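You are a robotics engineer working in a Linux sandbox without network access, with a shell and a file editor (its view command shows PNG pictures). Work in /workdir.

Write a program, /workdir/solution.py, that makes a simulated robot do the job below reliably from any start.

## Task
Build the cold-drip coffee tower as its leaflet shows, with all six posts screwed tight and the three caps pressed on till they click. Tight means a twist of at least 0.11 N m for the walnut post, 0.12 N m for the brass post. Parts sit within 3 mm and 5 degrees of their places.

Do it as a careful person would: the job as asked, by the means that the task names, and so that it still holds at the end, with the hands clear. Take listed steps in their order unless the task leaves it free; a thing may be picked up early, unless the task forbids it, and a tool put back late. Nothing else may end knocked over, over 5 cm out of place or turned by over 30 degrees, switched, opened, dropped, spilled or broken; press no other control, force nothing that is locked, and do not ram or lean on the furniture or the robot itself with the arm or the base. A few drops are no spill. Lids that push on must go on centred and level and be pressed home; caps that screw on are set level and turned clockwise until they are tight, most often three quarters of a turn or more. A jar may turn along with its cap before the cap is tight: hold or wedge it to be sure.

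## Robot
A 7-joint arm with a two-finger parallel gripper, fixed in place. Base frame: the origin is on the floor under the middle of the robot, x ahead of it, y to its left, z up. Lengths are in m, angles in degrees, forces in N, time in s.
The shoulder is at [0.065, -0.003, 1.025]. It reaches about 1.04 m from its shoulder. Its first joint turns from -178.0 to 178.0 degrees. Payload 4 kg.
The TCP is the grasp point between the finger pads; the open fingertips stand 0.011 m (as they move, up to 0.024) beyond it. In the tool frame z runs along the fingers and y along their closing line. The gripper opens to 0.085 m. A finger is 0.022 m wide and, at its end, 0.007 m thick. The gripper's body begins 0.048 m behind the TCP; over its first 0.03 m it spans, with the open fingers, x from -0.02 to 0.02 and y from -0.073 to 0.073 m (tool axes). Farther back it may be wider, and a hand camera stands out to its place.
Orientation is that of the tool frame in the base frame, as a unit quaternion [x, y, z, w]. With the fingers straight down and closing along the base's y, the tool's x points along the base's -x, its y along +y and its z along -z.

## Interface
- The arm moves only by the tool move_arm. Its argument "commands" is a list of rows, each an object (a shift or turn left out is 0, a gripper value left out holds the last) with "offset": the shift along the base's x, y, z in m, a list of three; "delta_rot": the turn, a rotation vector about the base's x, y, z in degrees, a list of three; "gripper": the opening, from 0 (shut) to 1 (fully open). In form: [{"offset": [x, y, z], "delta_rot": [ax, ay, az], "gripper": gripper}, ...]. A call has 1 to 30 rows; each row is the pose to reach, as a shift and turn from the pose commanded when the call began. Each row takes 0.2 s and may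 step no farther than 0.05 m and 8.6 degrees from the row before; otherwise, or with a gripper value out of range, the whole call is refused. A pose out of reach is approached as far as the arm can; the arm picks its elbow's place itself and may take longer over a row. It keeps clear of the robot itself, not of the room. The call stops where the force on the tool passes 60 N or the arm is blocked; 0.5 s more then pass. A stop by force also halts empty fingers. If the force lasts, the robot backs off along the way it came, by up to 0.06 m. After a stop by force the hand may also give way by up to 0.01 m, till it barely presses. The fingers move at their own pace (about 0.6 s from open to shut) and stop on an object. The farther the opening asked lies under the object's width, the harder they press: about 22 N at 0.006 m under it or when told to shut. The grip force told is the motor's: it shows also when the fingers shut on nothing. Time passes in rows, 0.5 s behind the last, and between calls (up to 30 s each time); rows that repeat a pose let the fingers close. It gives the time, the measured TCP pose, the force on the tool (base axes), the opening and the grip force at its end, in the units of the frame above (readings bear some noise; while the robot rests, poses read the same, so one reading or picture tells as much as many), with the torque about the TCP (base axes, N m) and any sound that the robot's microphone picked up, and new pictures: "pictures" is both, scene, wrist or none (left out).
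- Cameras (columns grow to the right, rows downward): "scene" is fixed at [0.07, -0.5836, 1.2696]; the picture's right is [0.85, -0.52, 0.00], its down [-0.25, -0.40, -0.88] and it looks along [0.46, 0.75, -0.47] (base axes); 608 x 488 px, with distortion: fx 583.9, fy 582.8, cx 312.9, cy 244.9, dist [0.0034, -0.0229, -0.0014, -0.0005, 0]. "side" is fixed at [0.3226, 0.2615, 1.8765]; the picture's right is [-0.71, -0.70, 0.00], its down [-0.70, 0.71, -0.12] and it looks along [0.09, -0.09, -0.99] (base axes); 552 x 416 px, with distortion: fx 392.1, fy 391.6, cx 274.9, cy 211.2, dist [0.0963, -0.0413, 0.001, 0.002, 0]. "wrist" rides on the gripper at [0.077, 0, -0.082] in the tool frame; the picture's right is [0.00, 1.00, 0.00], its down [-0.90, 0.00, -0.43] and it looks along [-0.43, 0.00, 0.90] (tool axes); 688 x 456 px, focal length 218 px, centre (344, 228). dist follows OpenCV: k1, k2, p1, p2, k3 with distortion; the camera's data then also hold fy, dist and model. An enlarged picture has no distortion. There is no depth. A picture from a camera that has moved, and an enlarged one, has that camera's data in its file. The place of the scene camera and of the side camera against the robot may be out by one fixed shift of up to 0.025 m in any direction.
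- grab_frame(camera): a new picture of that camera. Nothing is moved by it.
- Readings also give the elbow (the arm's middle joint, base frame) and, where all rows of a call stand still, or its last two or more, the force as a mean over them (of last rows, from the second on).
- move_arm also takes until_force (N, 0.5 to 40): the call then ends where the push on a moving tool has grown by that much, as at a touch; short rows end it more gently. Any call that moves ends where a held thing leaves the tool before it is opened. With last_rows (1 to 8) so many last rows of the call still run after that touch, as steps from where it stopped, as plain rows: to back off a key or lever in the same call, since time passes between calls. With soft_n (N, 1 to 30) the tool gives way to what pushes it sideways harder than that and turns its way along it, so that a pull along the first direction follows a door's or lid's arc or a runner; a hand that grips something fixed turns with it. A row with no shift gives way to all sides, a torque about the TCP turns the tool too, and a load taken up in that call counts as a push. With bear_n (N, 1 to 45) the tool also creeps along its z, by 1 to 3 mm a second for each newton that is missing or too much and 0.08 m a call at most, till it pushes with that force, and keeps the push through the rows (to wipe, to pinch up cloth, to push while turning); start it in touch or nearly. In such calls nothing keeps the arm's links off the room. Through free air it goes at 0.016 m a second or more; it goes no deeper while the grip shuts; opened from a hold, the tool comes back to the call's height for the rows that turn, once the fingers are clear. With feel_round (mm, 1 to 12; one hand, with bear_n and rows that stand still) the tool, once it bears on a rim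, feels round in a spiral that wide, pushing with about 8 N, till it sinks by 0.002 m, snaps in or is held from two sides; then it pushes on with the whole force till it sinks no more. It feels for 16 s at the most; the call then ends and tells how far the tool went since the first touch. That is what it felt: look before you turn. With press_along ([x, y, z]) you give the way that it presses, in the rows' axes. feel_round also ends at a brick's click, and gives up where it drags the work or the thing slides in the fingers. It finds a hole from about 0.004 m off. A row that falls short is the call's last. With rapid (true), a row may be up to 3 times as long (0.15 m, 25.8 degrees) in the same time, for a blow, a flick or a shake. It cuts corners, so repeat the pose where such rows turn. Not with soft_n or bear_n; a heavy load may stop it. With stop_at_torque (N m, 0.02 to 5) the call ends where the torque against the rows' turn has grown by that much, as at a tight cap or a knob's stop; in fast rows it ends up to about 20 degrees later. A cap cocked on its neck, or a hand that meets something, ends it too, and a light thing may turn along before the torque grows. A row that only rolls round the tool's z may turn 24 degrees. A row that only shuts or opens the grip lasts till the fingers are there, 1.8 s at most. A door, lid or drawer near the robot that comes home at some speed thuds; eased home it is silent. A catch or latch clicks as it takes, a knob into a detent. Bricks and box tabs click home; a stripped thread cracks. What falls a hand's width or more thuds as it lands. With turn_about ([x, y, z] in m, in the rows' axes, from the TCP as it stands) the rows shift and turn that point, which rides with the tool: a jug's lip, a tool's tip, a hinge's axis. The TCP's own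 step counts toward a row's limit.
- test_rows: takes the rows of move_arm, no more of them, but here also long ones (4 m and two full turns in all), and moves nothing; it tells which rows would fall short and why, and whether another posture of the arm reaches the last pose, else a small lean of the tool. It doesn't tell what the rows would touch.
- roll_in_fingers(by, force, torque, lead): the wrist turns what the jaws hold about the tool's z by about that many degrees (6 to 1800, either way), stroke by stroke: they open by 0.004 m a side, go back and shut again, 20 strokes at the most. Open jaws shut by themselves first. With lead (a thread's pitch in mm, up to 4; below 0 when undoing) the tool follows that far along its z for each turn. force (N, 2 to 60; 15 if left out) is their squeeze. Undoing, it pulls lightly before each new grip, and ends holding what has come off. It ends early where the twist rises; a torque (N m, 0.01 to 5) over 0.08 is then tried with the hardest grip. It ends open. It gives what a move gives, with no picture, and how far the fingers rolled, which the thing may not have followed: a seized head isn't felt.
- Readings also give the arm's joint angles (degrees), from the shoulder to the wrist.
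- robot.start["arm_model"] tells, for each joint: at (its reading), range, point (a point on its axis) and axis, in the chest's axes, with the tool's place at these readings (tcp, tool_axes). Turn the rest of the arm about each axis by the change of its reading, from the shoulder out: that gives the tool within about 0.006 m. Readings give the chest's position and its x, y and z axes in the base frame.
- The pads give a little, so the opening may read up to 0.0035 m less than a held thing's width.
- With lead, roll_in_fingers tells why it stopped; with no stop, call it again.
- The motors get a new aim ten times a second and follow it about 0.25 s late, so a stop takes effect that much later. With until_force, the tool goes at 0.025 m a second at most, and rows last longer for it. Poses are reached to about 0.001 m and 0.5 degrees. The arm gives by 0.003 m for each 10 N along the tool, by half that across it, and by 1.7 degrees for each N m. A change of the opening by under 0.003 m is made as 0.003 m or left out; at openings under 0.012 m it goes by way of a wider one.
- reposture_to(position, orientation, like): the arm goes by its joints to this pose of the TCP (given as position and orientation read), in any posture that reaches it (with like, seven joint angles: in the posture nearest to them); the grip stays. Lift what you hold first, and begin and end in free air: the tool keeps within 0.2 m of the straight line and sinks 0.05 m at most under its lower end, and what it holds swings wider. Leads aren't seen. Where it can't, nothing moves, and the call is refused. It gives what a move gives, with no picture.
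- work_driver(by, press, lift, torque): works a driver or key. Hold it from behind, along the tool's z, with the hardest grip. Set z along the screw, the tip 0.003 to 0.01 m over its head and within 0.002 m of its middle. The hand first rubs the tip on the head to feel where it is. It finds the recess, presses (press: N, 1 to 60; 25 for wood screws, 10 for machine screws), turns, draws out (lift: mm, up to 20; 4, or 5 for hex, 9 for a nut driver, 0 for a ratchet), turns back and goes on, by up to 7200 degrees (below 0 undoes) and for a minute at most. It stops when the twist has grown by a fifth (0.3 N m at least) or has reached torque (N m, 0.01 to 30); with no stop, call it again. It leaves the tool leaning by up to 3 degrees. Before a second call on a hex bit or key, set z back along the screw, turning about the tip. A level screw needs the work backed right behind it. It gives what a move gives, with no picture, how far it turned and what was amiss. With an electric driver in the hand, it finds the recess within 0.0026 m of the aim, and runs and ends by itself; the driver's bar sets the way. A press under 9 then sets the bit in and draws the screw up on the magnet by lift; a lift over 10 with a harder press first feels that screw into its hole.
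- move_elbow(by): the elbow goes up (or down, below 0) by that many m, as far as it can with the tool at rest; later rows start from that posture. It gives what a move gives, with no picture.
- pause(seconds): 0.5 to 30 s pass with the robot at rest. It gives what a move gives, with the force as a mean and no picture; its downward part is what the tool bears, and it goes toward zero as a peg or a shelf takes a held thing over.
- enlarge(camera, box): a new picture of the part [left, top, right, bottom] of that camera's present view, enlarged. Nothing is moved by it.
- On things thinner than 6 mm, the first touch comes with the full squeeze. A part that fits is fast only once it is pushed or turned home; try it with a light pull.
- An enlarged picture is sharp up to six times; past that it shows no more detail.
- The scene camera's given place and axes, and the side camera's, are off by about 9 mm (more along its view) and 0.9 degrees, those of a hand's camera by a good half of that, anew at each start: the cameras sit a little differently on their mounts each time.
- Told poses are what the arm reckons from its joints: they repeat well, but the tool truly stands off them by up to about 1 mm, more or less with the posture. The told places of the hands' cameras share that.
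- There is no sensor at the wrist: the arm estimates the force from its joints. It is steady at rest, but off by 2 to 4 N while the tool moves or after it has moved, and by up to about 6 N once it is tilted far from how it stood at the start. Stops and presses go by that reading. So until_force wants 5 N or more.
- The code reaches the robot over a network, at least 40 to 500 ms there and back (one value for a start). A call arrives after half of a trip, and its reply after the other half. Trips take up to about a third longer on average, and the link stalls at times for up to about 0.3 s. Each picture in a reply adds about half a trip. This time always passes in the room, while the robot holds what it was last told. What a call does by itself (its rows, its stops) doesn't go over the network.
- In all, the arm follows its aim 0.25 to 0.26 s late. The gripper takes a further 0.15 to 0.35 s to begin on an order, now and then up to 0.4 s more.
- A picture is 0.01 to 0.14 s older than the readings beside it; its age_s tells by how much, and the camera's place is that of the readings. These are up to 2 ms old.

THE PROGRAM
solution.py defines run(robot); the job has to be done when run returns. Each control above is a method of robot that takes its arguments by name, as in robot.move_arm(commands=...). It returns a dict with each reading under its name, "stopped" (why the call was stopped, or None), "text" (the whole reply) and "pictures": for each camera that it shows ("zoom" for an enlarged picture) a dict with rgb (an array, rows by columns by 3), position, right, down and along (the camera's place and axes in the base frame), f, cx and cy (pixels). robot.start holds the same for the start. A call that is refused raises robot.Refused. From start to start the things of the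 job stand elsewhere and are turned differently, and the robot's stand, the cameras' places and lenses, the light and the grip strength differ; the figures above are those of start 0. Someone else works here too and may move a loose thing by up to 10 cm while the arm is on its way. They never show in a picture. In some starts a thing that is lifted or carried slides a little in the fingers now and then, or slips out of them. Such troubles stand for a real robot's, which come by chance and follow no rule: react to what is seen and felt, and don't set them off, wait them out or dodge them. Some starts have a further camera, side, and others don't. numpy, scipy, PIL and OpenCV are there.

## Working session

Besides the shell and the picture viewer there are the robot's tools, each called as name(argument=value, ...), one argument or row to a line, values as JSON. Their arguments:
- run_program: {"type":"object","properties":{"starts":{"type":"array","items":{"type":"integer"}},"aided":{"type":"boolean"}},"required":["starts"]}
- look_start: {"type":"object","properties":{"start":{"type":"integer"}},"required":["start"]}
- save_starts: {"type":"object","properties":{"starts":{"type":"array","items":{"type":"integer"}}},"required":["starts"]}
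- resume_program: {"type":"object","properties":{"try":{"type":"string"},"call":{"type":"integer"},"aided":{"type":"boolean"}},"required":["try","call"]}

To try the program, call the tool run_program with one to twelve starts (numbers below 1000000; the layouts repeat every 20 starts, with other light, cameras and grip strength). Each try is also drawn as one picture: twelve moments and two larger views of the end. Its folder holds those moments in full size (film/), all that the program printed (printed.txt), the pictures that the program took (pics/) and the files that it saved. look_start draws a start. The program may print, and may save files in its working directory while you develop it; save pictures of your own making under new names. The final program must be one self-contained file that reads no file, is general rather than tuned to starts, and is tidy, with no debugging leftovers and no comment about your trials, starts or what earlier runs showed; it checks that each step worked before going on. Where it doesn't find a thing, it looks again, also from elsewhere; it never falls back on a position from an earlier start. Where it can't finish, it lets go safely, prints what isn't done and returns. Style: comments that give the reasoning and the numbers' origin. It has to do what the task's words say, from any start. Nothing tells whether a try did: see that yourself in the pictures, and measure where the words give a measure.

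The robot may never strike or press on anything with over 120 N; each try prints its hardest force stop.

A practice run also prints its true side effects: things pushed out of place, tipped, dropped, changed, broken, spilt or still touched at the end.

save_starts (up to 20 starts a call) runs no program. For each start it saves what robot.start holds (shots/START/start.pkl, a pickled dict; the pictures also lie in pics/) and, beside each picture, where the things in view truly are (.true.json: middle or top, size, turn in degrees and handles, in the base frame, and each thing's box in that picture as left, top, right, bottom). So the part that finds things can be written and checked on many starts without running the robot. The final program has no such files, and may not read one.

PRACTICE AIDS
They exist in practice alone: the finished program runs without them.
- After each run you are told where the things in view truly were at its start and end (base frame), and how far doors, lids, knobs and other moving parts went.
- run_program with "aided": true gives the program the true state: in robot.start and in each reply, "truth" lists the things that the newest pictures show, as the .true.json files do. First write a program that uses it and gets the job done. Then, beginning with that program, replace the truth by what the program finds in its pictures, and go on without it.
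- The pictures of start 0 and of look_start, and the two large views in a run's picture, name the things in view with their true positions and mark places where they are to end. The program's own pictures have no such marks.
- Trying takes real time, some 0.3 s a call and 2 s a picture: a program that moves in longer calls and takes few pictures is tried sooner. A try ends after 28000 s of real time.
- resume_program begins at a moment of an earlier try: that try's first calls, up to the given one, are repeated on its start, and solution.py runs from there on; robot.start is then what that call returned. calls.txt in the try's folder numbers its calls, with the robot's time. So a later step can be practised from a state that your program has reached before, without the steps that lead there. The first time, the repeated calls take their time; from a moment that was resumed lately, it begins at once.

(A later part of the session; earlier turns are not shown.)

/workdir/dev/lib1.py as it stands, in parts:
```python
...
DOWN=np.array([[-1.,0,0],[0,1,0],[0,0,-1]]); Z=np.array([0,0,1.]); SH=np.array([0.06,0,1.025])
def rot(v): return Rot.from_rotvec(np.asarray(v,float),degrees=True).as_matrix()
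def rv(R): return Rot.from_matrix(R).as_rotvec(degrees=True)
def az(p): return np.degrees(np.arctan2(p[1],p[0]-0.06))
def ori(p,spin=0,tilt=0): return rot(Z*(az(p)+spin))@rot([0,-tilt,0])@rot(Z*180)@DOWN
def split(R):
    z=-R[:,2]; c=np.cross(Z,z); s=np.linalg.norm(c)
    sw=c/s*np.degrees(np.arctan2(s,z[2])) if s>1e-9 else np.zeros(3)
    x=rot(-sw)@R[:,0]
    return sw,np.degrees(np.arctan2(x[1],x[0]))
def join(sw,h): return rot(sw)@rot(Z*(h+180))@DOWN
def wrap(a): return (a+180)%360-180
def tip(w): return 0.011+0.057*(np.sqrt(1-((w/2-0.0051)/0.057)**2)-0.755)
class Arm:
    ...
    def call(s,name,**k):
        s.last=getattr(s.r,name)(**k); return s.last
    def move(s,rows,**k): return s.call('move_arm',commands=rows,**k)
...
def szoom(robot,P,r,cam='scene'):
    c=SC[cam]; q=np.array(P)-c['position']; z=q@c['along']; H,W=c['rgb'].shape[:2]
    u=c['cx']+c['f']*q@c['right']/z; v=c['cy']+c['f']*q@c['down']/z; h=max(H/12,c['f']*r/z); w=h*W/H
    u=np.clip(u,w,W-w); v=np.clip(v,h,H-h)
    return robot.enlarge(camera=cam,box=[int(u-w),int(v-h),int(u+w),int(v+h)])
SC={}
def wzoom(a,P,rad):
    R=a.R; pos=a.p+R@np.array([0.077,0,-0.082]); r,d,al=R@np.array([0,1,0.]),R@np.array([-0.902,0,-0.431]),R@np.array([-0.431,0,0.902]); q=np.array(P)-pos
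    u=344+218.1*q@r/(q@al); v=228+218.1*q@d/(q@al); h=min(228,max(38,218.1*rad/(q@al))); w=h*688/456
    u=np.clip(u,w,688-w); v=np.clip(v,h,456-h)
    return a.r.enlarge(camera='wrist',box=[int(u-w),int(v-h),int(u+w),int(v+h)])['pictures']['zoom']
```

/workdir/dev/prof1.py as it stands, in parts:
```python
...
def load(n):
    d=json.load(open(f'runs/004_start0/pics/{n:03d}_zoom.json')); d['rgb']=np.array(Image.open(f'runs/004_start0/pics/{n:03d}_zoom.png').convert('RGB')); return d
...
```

run_program(
  starts=[0,1,2,3,4,5],
)

```text
start 0: the program ran to its end; ended at 23 s after 9 calls; force stops 0; side effects: none; picture: runs/006_start0/film.png
truly, at the start (base frame, m): tower base middle [0.52, 0.2, 0.767], turned -90.0 degrees; ring shelf middle [0.468, 0.01, 0.771], turned -90.0 degrees; ring shelf middle [0.64, 0.01, 0.771], turned -90.0 degrees; blue-banded beaker middle [0.521, 0.634, 0.785], turned 168.0 degrees; beaker lid middle [0.44, -0.113, 0.766], turned -90.0 degrees; steel filter cup middle [0.585, 0.345, 0.793], turned -90.0 degrees; drip screen middle [0.53, -0.113, 0.799], turned -90.0 degrees; amber water jar middle [0.585, 0.42, 0.805], turned -90.0 degrees; jar lid middle [0.397, -0.201, 0.766], turned -18.0 degrees; walnut post middle [0.415, 0.515, 0.823], turned -90.0 degrees; brass post middle [0.48, 0.515, 0.819], turned -90.0 degrees; post cap middle [0.672, 0.278, 0.76], turned -72.0 degrees; walnut post middle [0.415, 0.455, 0.823], turned -90.0 degrees; brass post middle [0.48, 0.455, 0.819], turned -90.0 degrees; post cap middle [0.505, 0.356, 0.768], turned -28.0 degrees; walnut post middle [0.415, 0.395, 0.823], turned -90.0 degrees
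truly, at the end (base frame, m): tower base middle [0.52, 0.2, 0.767], turned -90.0 degrees; ring shelf middle [0.468, 0.01, 0.771], turned -90.0 degrees; ring shelf middle [0.64, 0.01, 0.771], turned -90.0 degrees; blue-banded beaker middle [0.521, 0.634, 0.785], turned 168.0 degrees; beaker lid middle [0.44, -0.113, 0.766], turned -90.0 degrees; steel filter cup middle [0.585, 0.345, 0.793], turned -90.0 degrees; drip screen middle [0.53, -0.113, 0.799], turned -90.0 degrees; amber water jar middle [0.585, 0.42, 0.805], turned -90.0 degrees; jar lid middle [0.397, -0.201, 0.766], turned -18.0 degrees; walnut post middle [0.415, 0.515, 0.823], turned -90.0 degrees; brass post middle [0.48, 0.515, 0.819], turned -90.0 degrees; post cap middle [0.672, 0.278, 0.76], turned -72.0 degrees; walnut post middle [0.415, 0.455, 0.823], turned -90.0 degrees; brass post middle [0.48, 0.455, 0.819], turned -90.0 degrees; post cap middle [0.505, 0.356, 0.768], turned -28.0 degrees; walnut post middle [0.415, 0.395, 0.823], turned -90.0 degrees
begin 19:43:07
repo real 10.3 sim 6.9
pause real 8.3 sim 5.9
grab real 2.1 sim 0.0
enl real 1.6 sim 0.0
enl scene real 1.9 sim 0.0
row real 1.8 sim 2.9
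row+pic real 2.4 sim 1.1
25 rows real 8.2 sim 6.1
test real 1.5 sim 0.0
end 19:43:45

start 1: the program ran to its end; ended at 21 s after 9 calls; force stops 0; side effects: none; picture: runs/006_start1/film.png
truly, at the start (base frame, m): tower base middle [0.57, 0.25, 0.767], turned -90.0 degrees; ring shelf middle [0.518, 0.06, 0.771], turned -90.0 degrees; ring shelf middle [0.69, 0.06, 0.771], turned -90.0 degrees; blue-banded beaker middle [0.618, 0.681, 0.785], turned 13.0 degrees; beaker lid middle [0.49, -0.063, 0.766], turned -90.0 degrees; steel filter cup middle [0.635, 0.395, 0.793], turned -90.0 degrees; drip screen middle [0.58, -0.063, 0.799], turned -90.0 degrees; amber water jar middle [0.635, 0.47, 0.805], turned -90.0 degrees; jar lid middle [0.675, -0.063, 0.774], turned -90.0 degrees; walnut post middle [0.465, 0.565, 0.823], turned -90.0 degrees; brass post middle [0.53, 0.565, 0.819], turned -90.0 degrees; post cap middle [0.719, 0.228, 0.76], turned 79.0 degrees; walnut post middle [0.465, 0.505, 0.823], turned -90.0 degrees; brass post middle [0.53, 0.505, 0.819], turned -90.0 degrees; post cap middle [0.515, 0.39, 0.768], turned 0.0 degrees; walnut post middle [0.465, 0.445, 0.823], turned -90.0 degrees
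truly, at the end (base frame, m): tower base middle [0.57, 0.25, 0.767], turned -90.0 degrees; ring shelf middle [0.518, 0.06, 0.771], turned -90.0 degrees; ring shelf middle [0.69, 0.06, 0.771], turned -90.0 degrees; blue-banded beaker middle [0.618, 0.681, 0.785], turned 13.0 degrees; beaker lid middle [0.49, -0.063, 0.766], turned -90.0 degrees; steel filter cup middle [0.635, 0.395, 0.793], turned -90.0 degrees; drip screen middle [0.58, -0.063, 0.799], turned -90.0 degrees; amber water jar middle [0.635, 0.47, 0.805], turned -90.0 degrees; jar lid middle [0.675, -0.063, 0.774], turned -90.0 degrees; walnut post middle [0.465, 0.565, 0.823], turned -90.0 degrees; brass post middle [0.53, 0.565, 0.819], turned -90.0 degrees; post cap middle [0.719, 0.228, 0.76], turned 79.0 degrees; walnut post middle [0.465, 0.505, 0.823], turned -90.0 degrees; brass post middle [0.53, 0.505, 0.819], turned -90.0 degrees; post cap middle [0.515, 0.39, 0.768], turned 0.0 degrees; walnut post middle [0.465, 0.445, 0.823], turned -90.0 degrees
begin 19:41:54
repo real 10.7 sim 6.8
pause real 8.5 sim 5.7
grab real 2.5 sim 0.0
enl real 1.5 sim 0.0
enl scene real 2.0 sim 0.0
row real 1.4 sim 1.5
row+pic real 3.0 sim 0.9
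25 rows real 9.2 sim 5.9
test real 1.4 sim 0.0
end 19:42:34

start 2: the program ran to its end; ended at 21 s after 9 calls; force stops 0; side effects: none; picture: runs/006_start2/film.png
truly, at the start (base frame, m): tower base middle [0.57, 0.2, 0.767], turned -90.0 degrees; ring shelf middle [0.518, 0.01, 0.771], turned -90.0 degrees; ring shelf middle [0.69, 0.01, 0.771], turned -90.0 degrees; blue-banded beaker middle [0.654, 0.632, 0.785], turned -22.0 degrees; beaker lid middle [0.49, -0.113, 0.766], turned -90.0 degrees; steel filter cup middle [0.635, 0.345, 0.793], turned -90.0 degrees; drip screen middle [0.58, -0.113, 0.799], turned -90.0 degrees; amber water jar middle [0.635, 0.42, 0.805], turned -90.0 degrees; jar lid middle [0.675, -0.113, 0.774], turned -90.0 degrees; walnut post middle [0.465, 0.515, 0.823], turned -90.0 degrees; brass post middle [0.53, 0.515, 0.819], turned -90.0 degrees; post cap middle [0.438, 0.241, 0.76], turned 114.0 degrees; walnut post middle [0.465, 0.455, 0.823], turned -90.0 degrees; brass post middle [0.53, 0.455, 0.819], turned -90.0 degrees; post cap middle [0.522, 0.312, 0.768], turned 55.0 degrees; walnut post middle [0.465, 0.395, 0.823], turned -90.0 degrees
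truly, at the end (base frame, m): tower base middle [0.57, 0.2, 0.767], turned -90.0 degrees; ring shelf middle [0.518, 0.01, 0.771], turned -90.0 degrees; ring shelf middle [0.69, 0.01, 0.771], turned -90.0 degrees; blue-banded beaker middle [0.654, 0.632, 0.785], turned -22.0 degrees; beaker lid middle [0.49, -0.113, 0.766], turned -90.0 degrees; steel filter cup middle [0.635, 0.345, 0.793], turned -90.0 degrees; drip screen middle [0.58, -0.113, 0.799], turned -90.0 degrees; amber water jar middle [0.635, 0.42, 0.805], turned -90.0 degrees; jar lid middle [0.675, -0.113, 0.774], turned -90.0 degrees; walnut post middle [0.465, 0.515, 0.823], turned -90.0 degrees; brass post middle [0.53, 0.515, 0.819], turned -90.0 degrees; post cap middle [0.438, 0.241, 0.76], turned 114.0 degrees; walnut post middle [0.465, 0.455, 0.823], turned -90.0 degrees; brass post middle [0.53, 0.455, 0.819], turned -90.0 degrees; post cap middle [0.522, 0.312, 0.768], turned 55.0 degrees; walnut post middle [0.465, 0.395, 0.823], turned -90.0 degrees
begin 19:43:04
repo real 11.7 sim 7.3
pause real 7.6 sim 5.6
grab real 1.7 sim 0.0
enl real 1.0 sim 0.0
enl scene real 1.7 sim 0.0
row real 1.3 sim 1.3
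row+pic real 2.0 sim 0.8
25 rows real 6.7 sim 5.7
test real 1.1 sim 0.0
end 19:43:39

start 3: the program ran to its end; ended at 21 s after 9 calls; force stops 0; side effects: none; picture: runs/006_start3/film.png
truly, at the start (base frame, m): tower base middle [0.62, 0.2, 0.767], turned -90.0 degrees; ring shelf middle [0.568, 0.01, 0.771], turned -90.0 degrees; ring shelf middle [0.74, 0.01, 0.771], turned -90.0 degrees; blue-banded beaker middle [0.685, 0.505, 0.793], turned -90.0 degrees; beaker lid middle [0.54, -0.113, 0.766], turned -90.0 degrees; steel filter cup middle [0.685, 0.345, 0.793], turned -90.0 degrees; drip screen middle [0.63, -0.113, 0.799], turned -90.0 degrees; amber water jar middle [0.685, 0.42, 0.805], turned -90.0 degrees; jar lid middle [0.725, -0.113, 0.774], turned -90.0 degrees; walnut post middle [0.515, 0.515, 0.823], turned -90.0 degrees; brass post middle [0.58, 0.515, 0.819], turned -90.0 degrees; post cap middle [0.491, 0.315, 0.768], turned 106.0 degrees; walnut post middle [0.515, 0.455, 0.823], turned -90.0 degrees; brass post middle [0.58, 0.455, 0.819], turned -90.0 degrees; post cap middle [0.569, 0.327, 0.768], turned 119.0 degrees; walnut post middle [0.515, 0.395, 0.823], turned -90.0 degrees
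truly, at the end (base frame, m): tower base middle [0.62, 0.2, 0.767], turned -90.0 degrees; ring shelf middle [0.568, 0.01, 0.771], turned -90.0 degrees; ring shelf middle [0.74, 0.01, 0.771], turned -90.0 degrees; blue-banded beaker middle [0.685, 0.505, 0.793], turned -90.0 degrees; beaker lid middle [0.54, -0.113, 0.766], turned -90.0 degrees; steel filter cup middle [0.685, 0.345, 0.793], turned -90.0 degrees; drip screen middle [0.63, -0.113, 0.799], turned -90.0 degrees; amber water jar middle [0.685, 0.42, 0.805], turned -90.0 degrees; jar lid middle [0.725, -0.113, 0.774], turned -90.0 degrees; walnut post middle [0.515, 0.515, 0.823], turned -90.0 degrees; brass post middle [0.58, 0.515, 0.819], turned -90.0 degrees; post cap middle [0.491, 0.315, 0.768], turned 106.0 degrees; walnut post middle [0.515, 0.455, 0.823], turned -90.0 degrees; brass post middle [0.58, 0.455, 0.819], turned -90.0 degrees; post cap middle [0.569, 0.327, 0.768], turned 119.0 degrees; walnut post middle [0.515, 0.395, 0.823], turned -90.0 degrees
begin 19:41:56
repo real 11.4 sim 7.8
pause real 9.0 sim 5.5
grab real 2.7 sim 0.0
enl real 1.5 sim 0.0
enl scene real 2.1 sim 0.0
row real 1.4 sim 1.3
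row+pic real 2.7 sim 0.7
25 rows real 9.0 sim 5.7
test real 1.6 sim 0.0
end 19:42:38

start 4: the program ran to its end; ended at 23 s after 9 calls; force stops 0; side effects: none; picture: runs/006_start4/film.png
truly, at the start (base frame, m): tower base middle [0.52, 0.1, 0.767], turned -90.0 degrees; ring shelf middle [0.468, -0.09, 0.771], turned -90.0 degrees; ring shelf middle [0.64, -0.09, 0.771], turned -90.0 degrees; blue-banded beaker middle [0.387, 0.497, 0.785], turned -25.0 degrees; beaker lid middle [0.44, -0.213, 0.766], turned -90.0 degrees; steel filter cup middle [0.585, 0.245, 0.793], turned -90.0 degrees; drip screen middle [0.53, -0.213, 0.799], turned -90.0 degrees; amber water jar middle [0.585, 0.32, 0.805], turned -90.0 degrees; jar lid middle [0.715, -0.21, 0.774], turned 87.0 degrees; walnut post middle [0.415, 0.415, 0.823], turned -90.0 degrees; brass post middle [0.48, 0.415, 0.819], turned -90.0 degrees; post cap middle [0.372, 0.075, 0.76], turned -171.0 degrees; walnut post middle [0.415, 0.355, 0.823], turned -90.0 degrees; brass post middle [0.48, 0.355, 0.819], turned -90.0 degrees; post cap middle [0.465, 0.24, 0.768], turned 0.0 degrees; walnut post middle [0.415, 0.295, 0.823], turned -90.0 degrees
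truly, at the end (base frame, m): tower base middle [0.52, 0.1, 0.767], turned -90.0 degrees; ring shelf middle [0.468, -0.09, 0.771], turned -90.0 degrees; ring shelf middle [0.64, -0.09, 0.771], turned -90.0 degrees; blue-banded beaker middle [0.387, 0.497, 0.785], turned -25.0 degrees; beaker lid middle [0.44, -0.213, 0.766], turned -90.0 degrees; steel filter cup middle [0.585, 0.245, 0.793], turned -90.0 degrees; drip screen middle [0.53, -0.213, 0.799], turned -90.0 degrees; amber water jar middle [0.585, 0.32, 0.805], turned -90.0 degrees; jar lid middle [0.715, -0.21, 0.774], turned 87.0 degrees; walnut post middle [0.415, 0.415, 0.823], turned -90.0 degrees; brass post middle [0.48, 0.415, 0.819], turned -90.0 degrees; post cap middle [0.372, 0.075, 0.76], turned -171.0 degrees; walnut post middle [0.415, 0.355, 0.823], turned -90.0 degrees; brass post middle [0.48, 0.355, 0.819], turned -90.0 degrees; post cap middle [0.465, 0.24, 0.768], turned 0.0 degrees; walnut post middle [0.415, 0.295, 0.823], turned -90.0 degrees
begin 19:41:57
repo real 12.5 sim 8.7
pause real 9.1 sim 5.6
grab real 3.4 sim 0.0
enl real 2.1 sim 0.0
enl scene real 2.1 sim 0.0
row real 1.6 sim 1.9
row+pic real 2.6 sim 0.9
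25 rows real 9.1 sim 5.8
test real 1.6 sim 0.0
end 19:42:41

start 5: the program ran to its end; ended at 24 s after 9 calls; force stops 0; side effects: none; picture: runs/006_start5/film.png
truly, at the start (base frame, m): tower base middle [0.62, 0.1, 0.767], turned -90.0 degrees; ring shelf middle [0.568, -0.09, 0.771], turned -90.0 degrees; ring shelf middle [0.74, -0.09, 0.771], turned -90.0 degrees; blue-banded beaker middle [0.685, 0.405, 0.793], turned -90.0 degrees; beaker lid middle [0.54, -0.213, 0.766], turned -90.0 degrees; steel filter cup middle [0.685, 0.245, 0.793], turned -90.0 degrees; drip screen middle [0.63, -0.213, 0.799], turned -90.0 degrees; amber water jar middle [0.685, 0.32, 0.805], turned -90.0 degrees; jar lid middle [0.725, -0.213, 0.774], turned -90.0 degrees; walnut post middle [0.515, 0.415, 0.823], turned -90.0 degrees; brass post middle [0.58, 0.415, 0.819], turned -90.0 degrees; post cap middle [0.558, 0.212, 0.768], turned 123.0 degrees; walnut post middle [0.515, 0.355, 0.823], turned -90.0 degrees; brass post middle [0.58, 0.355, 0.819], turned -90.0 degrees; post cap middle [0.619, 0.279, 0.768], turned -166.0 degrees; walnut post middle [0.515, 0.295, 0.823], turned -90.0 degrees
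truly, at the end (base frame, m): tower base middle [0.62, 0.1, 0.767], turned -90.0 degrees; ring shelf middle [0.568, -0.09, 0.771], turned -90.0 degrees; ring shelf middle [0.74, -0.09, 0.771], turned -90.0 degrees; blue-banded beaker middle [0.685, 0.405, 0.793], turned -90.0 degrees; beaker lid middle [0.54, -0.213, 0.766], turned -90.0 degrees; steel filter cup middle [0.685, 0.245, 0.793], turned -90.0 degrees; drip screen middle [0.63, -0.213, 0.799], turned -90.0 degrees; amber water jar middle [0.685, 0.32, 0.805], turned -90.0 degrees; jar lid middle [0.725, -0.213, 0.774], turned -90.0 degrees; walnut post middle [0.515, 0.415, 0.823], turned -90.0 degrees; brass post middle [0.58, 0.415, 0.819], turned -90.0 degrees; post cap middle [0.558, 0.212, 0.768], turned 123.0 degrees; walnut post middle [0.515, 0.355, 0.823], turned -90.0 degrees; brass post middle [0.58, 0.355, 0.819], turned -90.0 degrees; post cap middle [0.619, 0.279, 0.768], turned -166.0 degrees; walnut post middle [0.515, 0.295, 0.823], turned -90.0 degrees
begin 19:41:56
repo real 12.9 sim 8.6
pause real 8.8 sim 5.8
grab real 3.2 sim 0.0
enl real 2.1 sim 0.0
enl scene real 3.0 sim 0.0
row real 2.1 sim 2.4
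row+pic real 2.8 sim 1.0
25 rows real 9.4 sim 5.9
test real 2.3 sim 0.0
end 19:42:43
```

```bash
cd /workdir; for d in runs/*_start[0-5]; do grep -h -E '^(begin|end)' $d/printed.txt | tr '\n' ' '; echo $d; done
```

```text
runs/002_start0
runs/003_start0
runs/004_start0
runs/005_start0
begin 19:43:07 end 19:43:45 runs/006_start0
begin 19:41:54 end 19:42:34 runs/006_start1
begin 19:43:04 end 19:43:39 runs/006_start2
begin 19:41:56 end 19:42:38 runs/006_start3
begin 19:41:57 end 19:42:41 runs/006_start4
begin 19:41:56 end 19:42:43 runs/006_start5
```

```bash
cd /workdir
cat > dev/lib2.py <<'E'
from lib1 import *
class Arm2(Arm):
    def __init__(s,robot):
        super().__init__(robot); s.cp=s.p; s.cR=s.R; s.log=[]
    def sync(s): s.cp=s.p; s.cR=s.R
    def show(s,tag=''):
        l=s.last; ex={k:v for k,v in l.items() if k not in ('stopped','text','time','position','orientation','force','moment','width','finger_force','joint angles','elbow',"joints allow a turn about the tool's z of",'chest position','chest axes','pictures','truth','arm_model') and not k.startswith('stopped')}
        print(f"[{tag}] t={l['time']} rt={time.time()-s.t0:.0f} p={l['position']} e={np.round((s.p-s.cp)*1e3,1)} F={l['force']} M={l['moment']} w={l['width']} ff={l['finger_force']} j={np.round(l['joint angles']).astype(int)} stop={str(l['stopped'])[:60]} {ex}")
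    def run(s,poses,**k):
        rows=[]
        for p,R,w in poses:
            r=dict(offset=(p-s.cp).tolist(),delta_rot=rv(R@s.cR.T).tolist())
            if w is not None: r['gripper']=min(1,max(0,w/0.085))
            rows.append(r)
        s.move(rows,**k)
        if s.last['stopped']:
            d=poses[-1][0]-s.cp; L=np.linalg.norm(d)
            if 'until_force' in k and L>0: s.cp=s.cp+d/L*((s.p-s.cp)@d/L)
            else: s.sync(); s.show('STOP')
        else: s.cp,s.cR=poses[-1][:2]
    def path(s,*pts,w=None,step=0.04,**k):
        p0,R0=s.cp,s.cR; poses=[]
        for p,R in pts:
            p=np.array(p,float); sw0,h0=split(R0); sw1,h1=split(R)
            h0=az(p0)+wrap(h0-az(p0)); h1=az(p)+wrap(h1-az(p))
            n=max(1,int(np.ceil(max(np.linalg.norm(p-p0)/step,np.hypot(np.linalg.norm(sw1-sw0),h1-h0)/8.2))))
            poses+=[(p0+(p-p0)*i/n,join(sw0+(sw1-sw0)*i/n,h0+(h1-h0)*i/n),w) for i in range(1,n+1)]
            p0,R0=p,R
        for i in range(0,len(poses),30):
            s.run([(p,reach(p,R),w) for p,R,w in poses[i:i+30]],**k)
            if s.last['stopped']: return
    def grip(s,w): s.run([(s.cp,s.cR,w)])
    def down(s,d,F=6,step=0.003,**k):
        n=min(30,max(1,int(np.ceil(d/step))))
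        s.run([(s.cp-Z*d*i/n,s.cR,None) for i in range(1,n+1)],until_force=F,**k)
    def pic(s,tag,P=None,rad=0,box=None):
        z=wzoom(s,P,rad) if box is None else s.r.enlarge(camera='wrist',box=box)['pictures']['zoom']
        s.log.append(dict(tag=tag,pic=z,p=s.p,R=s.R,j=s.last['joint angles'],w=s.last['width'],P=P))
    def spic(s,tag,P,rad):
        s.log.append(dict(tag=tag,pic=szoom(s.r,P,rad)['pictures']['zoom'],p=s.p,R=s.R,w=s.last['width'],P=P))
def reach(p,R,lim=0.724):
    for t in np.arange(0,50,0.25):
        a=np.radians(az(p)); Q=rot(t*np.array([np.sin(a),-np.cos(a),0]))@R
        if np.linalg.norm(p-0.3095*Q[:,2]-SH)<=lim: return Q
    return Q
def polar(r,a,z): return np.array([0.06+r*np.cos(np.radians(a)),r*np.sin(np.radians(a)),z])
def survey(a,S):
    p=polar(0.42,45,1.12) if a.p[1]>0.1 else polar(0.42,-25,1.12)
    a.call('reposture_to',position=p.tolist(),orientation=Rot.from_matrix(ori(p)).as_quat().tolist(),like=[az(p),15,0,85,0,80,0]); a.cp=p; a.cR=ori(p); a.show('repo')
    st=[(0.42,45,0),(0.6,50,10),(0.6,22,10),(0.6,-10,10),(0.42,-25,0),(0.42,10,0)] if a.p[1]>0.1 else [(0.42,-25,0),(0.6,-10,10),(0.6,22,10),(0.6,50,10),(0.42,45,0),(0.42,10,0)]
    for i,(r,z,t) in enumerate(st):
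        p=polar(r,z,1.12)
        if i: a.path((p,ori(p,0,t)))
        a.pic('survey',box=[160,20,528,264])
    a.pic('pads',box=[204,225,484,411])
    for spin,tilt,h in ((0,30,0.12),(70,0,0.12),(-70,0,0.12),(0,-10,0.14)):
        R=ori(S,spin,tilt); p=S+Z*h-R[:,0]*(0.03 if tilt==0 else -0.03 if tilt<0 else 0.05)
        a.path((p,R)); a.pic('cal',S,0.085)
    a.show('cal')
E
cat > solution.py <<'E'
import sys,os,traceback; sys.path.insert(0,'/workdir/dev')
from lib2 import *
def run(robot):
    a=Arm2(robot); SC.update(robot.start['pictures'])
    try: job(a,robot)
    except Exception: traceback.print_exc(file=sys.stdout)
    pickle.dump(a.log,open('log.pkl','wb'))
def job(a,robot):
    T=robot.start['truth']; T=T['things'] if isinstance(T,dict) else T
    o=np.array([0.0004,0.0003,0])
    def foot(t): return np.array(t['centre'][:2]+[t['foot_top_z'][0]])+o
    get=lambda n:[foot(t) for t in T if t['name']==n]
    B=get('tower base')[0]+Z*0.022
    rel=lambda x,y,z:np.array([B[0]+x/1e3,B[1]+y/1e3,z])
    survey(a,rel(-52,-190,0.776))
    def pick(name,P,gz,wd,wo,H,tilt=None,spin=0,off=np.zeros(3),R=None,sq=0.008,mid=0.03,rad=0.06):
        g=P+off+Z*(gz+tip(wd))
        R=reach(g+Z*0.015,ori(P,spin,tilt or 0) if R is None else R)
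        pre=g-R[:,2]*0.06 if not name.endswith('post') else g+Z*0.06
        top=max(H,pre[2],a.cp[2])
        a.path(([*a.cp[:2],top],a.cR),([*pre[:2],top],R),(pre,R),w=wo); a.pic('pre '+name,P+Z*mid,rad)
        a.path((g,R),step=0.02); a.grip(wd-sq); a.show('grip '+name)
        a.path((g+Z*0.015,R),step=0.008); a.pic('lift '+name,P+Z*(mid+0.015),rad)
        return g-P,R,P
    def place(name,held,Q,H,clear,turn=None,mid=0.03,rad=0.06,extra=0.004):
        d,R,P=held; turn=az(Q)-az(P) if turn is None else turn; M=rot(Z*turn); R=M@R; g=Q+M@d
        top=H+d[2]
        a.path(([*a.cp[:2],top],a.cR),([*g[:2],max(top,g[2]+clear)],R),(g+Z*clear,R),step=0.035); a.show('hover '+name); a.pic('hover '+name,Q+Z*(mid+clear),rad)
        a.down(clear+extra); a.show('down '+name); print('    gap',round((a.p[2]-g[2])*1e3,1))
        return g
    def stud(k,z): return B+0.061*np.array([np.cos(np.radians(120*k)),np.sin(np.radians(120*k)),0])+Z*z
    def screw(wd,mode):
        c=a.cp.copy(); h=az(c)
        if mode=='roll':
            a.call('roll_in_fingers',by=1500,lead=1.25,torque=0.15); a.sync(); a.show('roll')
        else:
            sw,h0=split(a.cR); cur=wrap(h0-h); done=0
            def turn(s0,s1,w,dz=0):
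                n=int(np.ceil(abs(s1-s0)/23.5)); z0=c[2]; c[2]+=dz
                return [(np.array([c[0],c[1],z0+dz*i/n]),join(sw,h+s0+(s1-s0)*i/n),w) for i in range(1,n+1)]
            while done<890:
                s1=max(-130,cur-(890-done)); a.run(turn(cur,s1,None,(s1-cur)/360*0.00125)); done+=cur-s1; cur=s1; a.show('turn')
                a.grip(wd+0.012); a.run(turn(cur,130,None)); cur=130; a.grip(wd-0.008); a.show('back')
            if mode=='mix':
                a.call('roll_in_fingers',by=720,lead=1.25,torque=0.15); a.sync(); a.show('roll')
            else:
                a.run(turn(130,110,None)); cur=110; m0=a.last['moment'][2]; L=[]
                while cur>-130:
                    a.run(turn(cur,cur-12,None,-0.00004)); cur-=12; L.append((cur,a.last['moment'][2]))
                    if abs(L[-1][1]-m0)>0.2: break
                print('steps',m0,L); a.show('stepped'); a.grip(wd+0.012)
    def probe(wd):
        a.grip(wd-0.008); L=[a.last['moment'][2]]
        for i in range(5):
            a.run([(a.cp,rot(Z*-2)@a.cR,None)]); L.append(a.last['moment'][2])
            if abs(L[-1]-L[0])>0.25: break
        print('probe',L); a.grip(wd+0.012)
    def leave(w,up=0.06):
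        a.grip(w); a.path((a.cp-a.cR[:,2]*up,a.cR))
    P=get('blue-banded beaker')[0]
    h=pick('beaker',P,0.038,0.058,0.08,0.99,rad=0.07); place('beaker',h,B,0.90,0.015); leave(0.075)
    h=pick('lid',rel(-80,-313,0.758),0.008,0.058,0.075,0.92,mid=0.01); place('lid',h,B+Z*0.0635,0.87,0.015,mid=0.01); leave(0.07)
    for k,y,mode in ((0,195,'steps'),(2,255,'mix'),(1,315,'roll')):
        h=pick('walnut post',rel(-105,y,0.758),0.08,0.024,0.04,0.96,mid=0.07,rad=0.07); place('walnut post',h,stud(k,0),0.91,0.02,mid=0.06,rad=0.06); screw(0.024,mode)
        if mode=='roll': probe(0.024)
        a.spic('screwed',stud(k,0.01),0.03); a.path((a.cp+Z*0.06,ori(a.cp)))
    def shelf(P,z,H):
        e=np.array([0.5,-0.866,0]); R=rot(Z*210)@DOWN
        h=pick('shelf',P,-0.005,0.053,0.068,H,off=e*0.0502,R=R,mid=0.01,rad=0.1); place('shelf',h,B+Z*z,B[2]+z+0.04,0.03,turn=0,mid=0.01,rad=0.1); a.spic('shelf',B+Z*z,0.08); leave(0.066)
    shelf(rel(-52,-190,0.766),0.108,0.97)
    h=pick('cup',rel(65,145,0.758),0.044,0.05,0.066,0.96,tilt=8); place('cup',h,B+Z*0.096,0.92,0.032); leave(0.064)
    h=pick('screen',rel(10,-313,0.758),0.068,0.012,0.03,1.0,mid=0.04); place('screen',h,B+Z*0.099,0.96,0.078,mid=0.03); leave(0.02)
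    for k,y,mode in ((0,195,'steps'),(2,255,'mix'),(1,315,'mix')):
        h=pick('brass post',rel(-40,y,0.758),0.077,0.018,0.034,1.06,mid=0.07,rad=0.07); place('brass post',h,stud(k,0.118),1.03 if k!=0 else 0.97,0.02,mid=0.06,rad=0.06); screw(0.018,mode)
        a.spic('screwed',stud(k,0.13),0.03); a.path((a.cp+Z*0.06,ori(a.cp)))
    shelf(rel(120,-190,0.766),0.223,1.08)
    a.spic('tower',B+Z*0.12,0.15)
    caps=sorted(get('post cap'),key=lambda c:-np.linalg.norm((c-B)[:2]))
    for k,P in zip((1,2),caps[:1]):
        e=(P-B)*[1,1,0]; e/=np.linalg.norm(e); hd=np.degrees(np.arctan2(e[1],e[0])); R=rot(Z*hd)@rot([0,12,0])@rot(Z*180)@DOWN
        h=pick('cap',P,0.004,0.019,0.032,1.08,R=R,mid=0.01,rad=0.03); a.path((a.cp+e*0.01+Z*0.05,a.cR))
        g=place('cap',h,stud(k,0.233),1.05,0.018,turn=az(B)-hd,mid=0.01,rad=0.035); a.spic('cap on',stud(k,0.24),0.03); leave(0.03,0.04)
        q=stud(k,0.233+0.02+tip(0)); a.path((q+Z*0.015,ori(q)),w=0); a.grip(0); a.down(0.02); a.show('cap touch'); print('    gap',round((a.p[2]-q[2])*1e3,1))
        for i in range(8):
            a.run([(a.cp-Z*0.0015,a.cR,None)]); a.show('press'); print('    gap',round((a.p[2]-q[2])*1e3,1))
            if a.last['force'][2]>28: break
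        a.path((q+Z*0.04,a.cR)); a.spic('cap pressed',stud(k,0.24),0.03)
    h=pick('jar',rel(65,220,0.758),0.069,0.05,0.066,1.08,tilt=15,mid=0.05,rad=0.07); a.spic('jar',rel(65,220,0.82),0.06); place('jar',h,B+Z*0.194,1.035,0.05,mid=0.05,rad=0.07); leave(0.064,0.04)
    h=pick('jar lid',get('jar lid')[0],0.019,0.016,0.032,1.12,mid=0.015,rad=0.045); place('jar lid',h,B+Z*0.282,1.075,0.015,mid=0.015,rad=0.045); leave(0.03,0.04)
    a.spic('tower',B+Z*0.15,0.18); a.show('end')
E
python3 - <<'E'
# dry run against a kinematic stand-in to catch slips in the code
import sys,pickle,json,numpy as np
open('/workdir/dev/mock0.py','w').write('''
import sys,pickle,json,glob,numpy as np
from scipy.spatial.transform import Rotation as Rot
class Mock:
    class Refused(Exception): pass
    def __init__(s,n):
        s.start=pickle.load(open(f'/workdir/shots/{n}/start.pkl','rb')); s.start['truth']=json.load(open(f'/workdir/shots/{n}/pics/000_side.true.json'))['things']
        s.p=np.array(s.start['position']); s.R=Rot.from_quat(s.start['orientation']); s.t=0; s.w=.085
    def rep(s):
        d=dict(s.start); d.update(position=np.round(s.p,4).tolist(),orientation=s.R.as_quat().tolist(),time=round(s.t,1),width=s.w,pictures={'zoom':None}); return d
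    def move_arm(s,commands,**k):
        assert 1<=len(commands)<=30
        p0,R0=s.p,s.R
        for r in commands:
            p=p0+r.get('offset',[0,0,0]); R=Rot.from_rotvec(r.get('delta_rot',[0,0,0]),degrees=True)*R0
            w=(s.R.inv()*R).as_rotvec(degrees=True)
            assert np.linalg.norm(p-s.p)<=.05 and (np.linalg.norm(w)<=8.6 or (np.linalg.norm(w[:2])<.2 and abs(w[2])<=24)),(p,s.p,w)
            s.p,s.R=p,R; s.t+=.2; s.w=r.get('gripper',s.w/.085)*.085
        s.t+=.8; return s.rep()
    def reposture_to(s,position,orientation,like): s.p=np.array(position); s.R=Rot.from_quat(orientation); s.t+=7; return s.rep()
    def roll_in_fingers(s,**k): s.t+=40; return s.rep()
    def enlarge(s,**k): s.t+=.4; return s.rep()
''')
E
cd /tmp; for n in 0 5 14 18; do python3 -c "
import sys; sys.path[:0]=['/workdir','/workdir/dev']
import solution,mock0; solution.run(mock0.Mock($n))" | tail -4 | cut -c1-150; done
```

```text
[hover jar lid] t=691.0 rt=0 p=[0.5204, 0.2003, 1.1129] e=[0. 0. 0.] F=[0.0, 0.0, 0.0] M=[0.0, 0.0, 0.0] w=0.008 ff=0.1 j=[ 58  17  -2  86   1  77 120
[down jar lid] t=693.6 rt=0 p=[0.5204, 0.2003, 1.0939] e=[0. 0. 0.] F=[0.0, 0.0, 0.0] M=[0.0, 0.0, 0.0] w=0.008 ff=0.1 j=[ 58  17  -2  86   1  77 120]
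    gap -4.0
[end] t=695.8 rt=0 p=[0.5204, 0.2003, 1.1339] e=[0. 0. 0.] F=[0.0, 0.0, 0.0] M=[0.0, 0.0, 0.0] w=0.03 ff=0.1 j=[ 58  17  -2  86   1  77 120] stop=None
[hover jar lid] t=690.2 rt=0 p=[0.6204, 0.1003, 1.1129] e=[0. 0. 0.] F=[0.0, 0.0, 0.0] M=[0.0, 0.0, 0.0] w=0.008 ff=0.1 j=[  11   28   38   81  -17   
[down jar lid] t=692.8 rt=0 p=[0.6204, 0.1003, 1.0939] e=[0. 0. 0.] F=[0.0, 0.0, 0.0] M=[0.0, 0.0, 0.0] w=0.008 ff=0.1 j=[  11   28   38   81  -17   7
    gap -4.0
[end] t=695.0 rt=0 p=[0.6204, 0.1003, 1.1339] e=[0. 0. 0.] F=[0.0, 0.0, 0.0] M=[0.0, 0.0, 0.0] w=0.03 ff=0.1 j=[  11   28   38   81  -17   77 -153] st
[hover jar lid] t=690.6 rt=0 p=[0.5204, 0.3003, 1.1129] e=[0. 0. 0.] F=[0.0, 0.0, 0.0] M=[0.0, 0.0, 0.0] w=0.008 ff=0.1 j=[ 66  16   3  80  -1  84 117
[down jar lid] t=693.2 rt=0 p=[0.5204, 0.3003, 1.0939] e=[0. 0. 0.] F=[0.0, 0.0, 0.0] M=[0.0, 0.0, 0.0] w=0.008 ff=0.1 j=[ 66  16   3  80  -1  84 117]
    gap -4.0
[end] t=695.4 rt=0 p=[0.5204, 0.3003, 1.1339] e=[0. 0. 0.] F=[0.0, 0.0, 0.0] M=[0.0, 0.0, 0.0] w=0.03 ff=0.1 j=[ 66  16   3  80  -1  84 117] stop=None
[hover jar lid] t=691.2 rt=0 p=[0.5204, 0.1503, 1.1129] e=[0. 0. 0.] F=[0.0, 0.0, 0.0] M=[0.0, 0.0, 0.0] w=0.008 ff=0.1 j=[ 56  16  -4  83   1  81 120
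[down jar lid] t=693.8 rt=0 p=[0.5204, 0.1503, 1.0939] e=[0. 0. 0.] F=[0.0, 0.0, 0.0] M=[0.0, 0.0, 0.0] w=0.008 ff=0.1 j=[ 56  16  -4  83   1  81 120]
    gap -4.0
[end] t=696.0 rt=0 p=[0.5204, 0.1503, 1.1339] e=[0. 0. 0.] F=[0.0, 0.0, 0.0] M=[0.0, 0.0, 0.0] w=0.03 ff=0.1 j=[ 56  16  -4  83   1  81 120] stop=None
```

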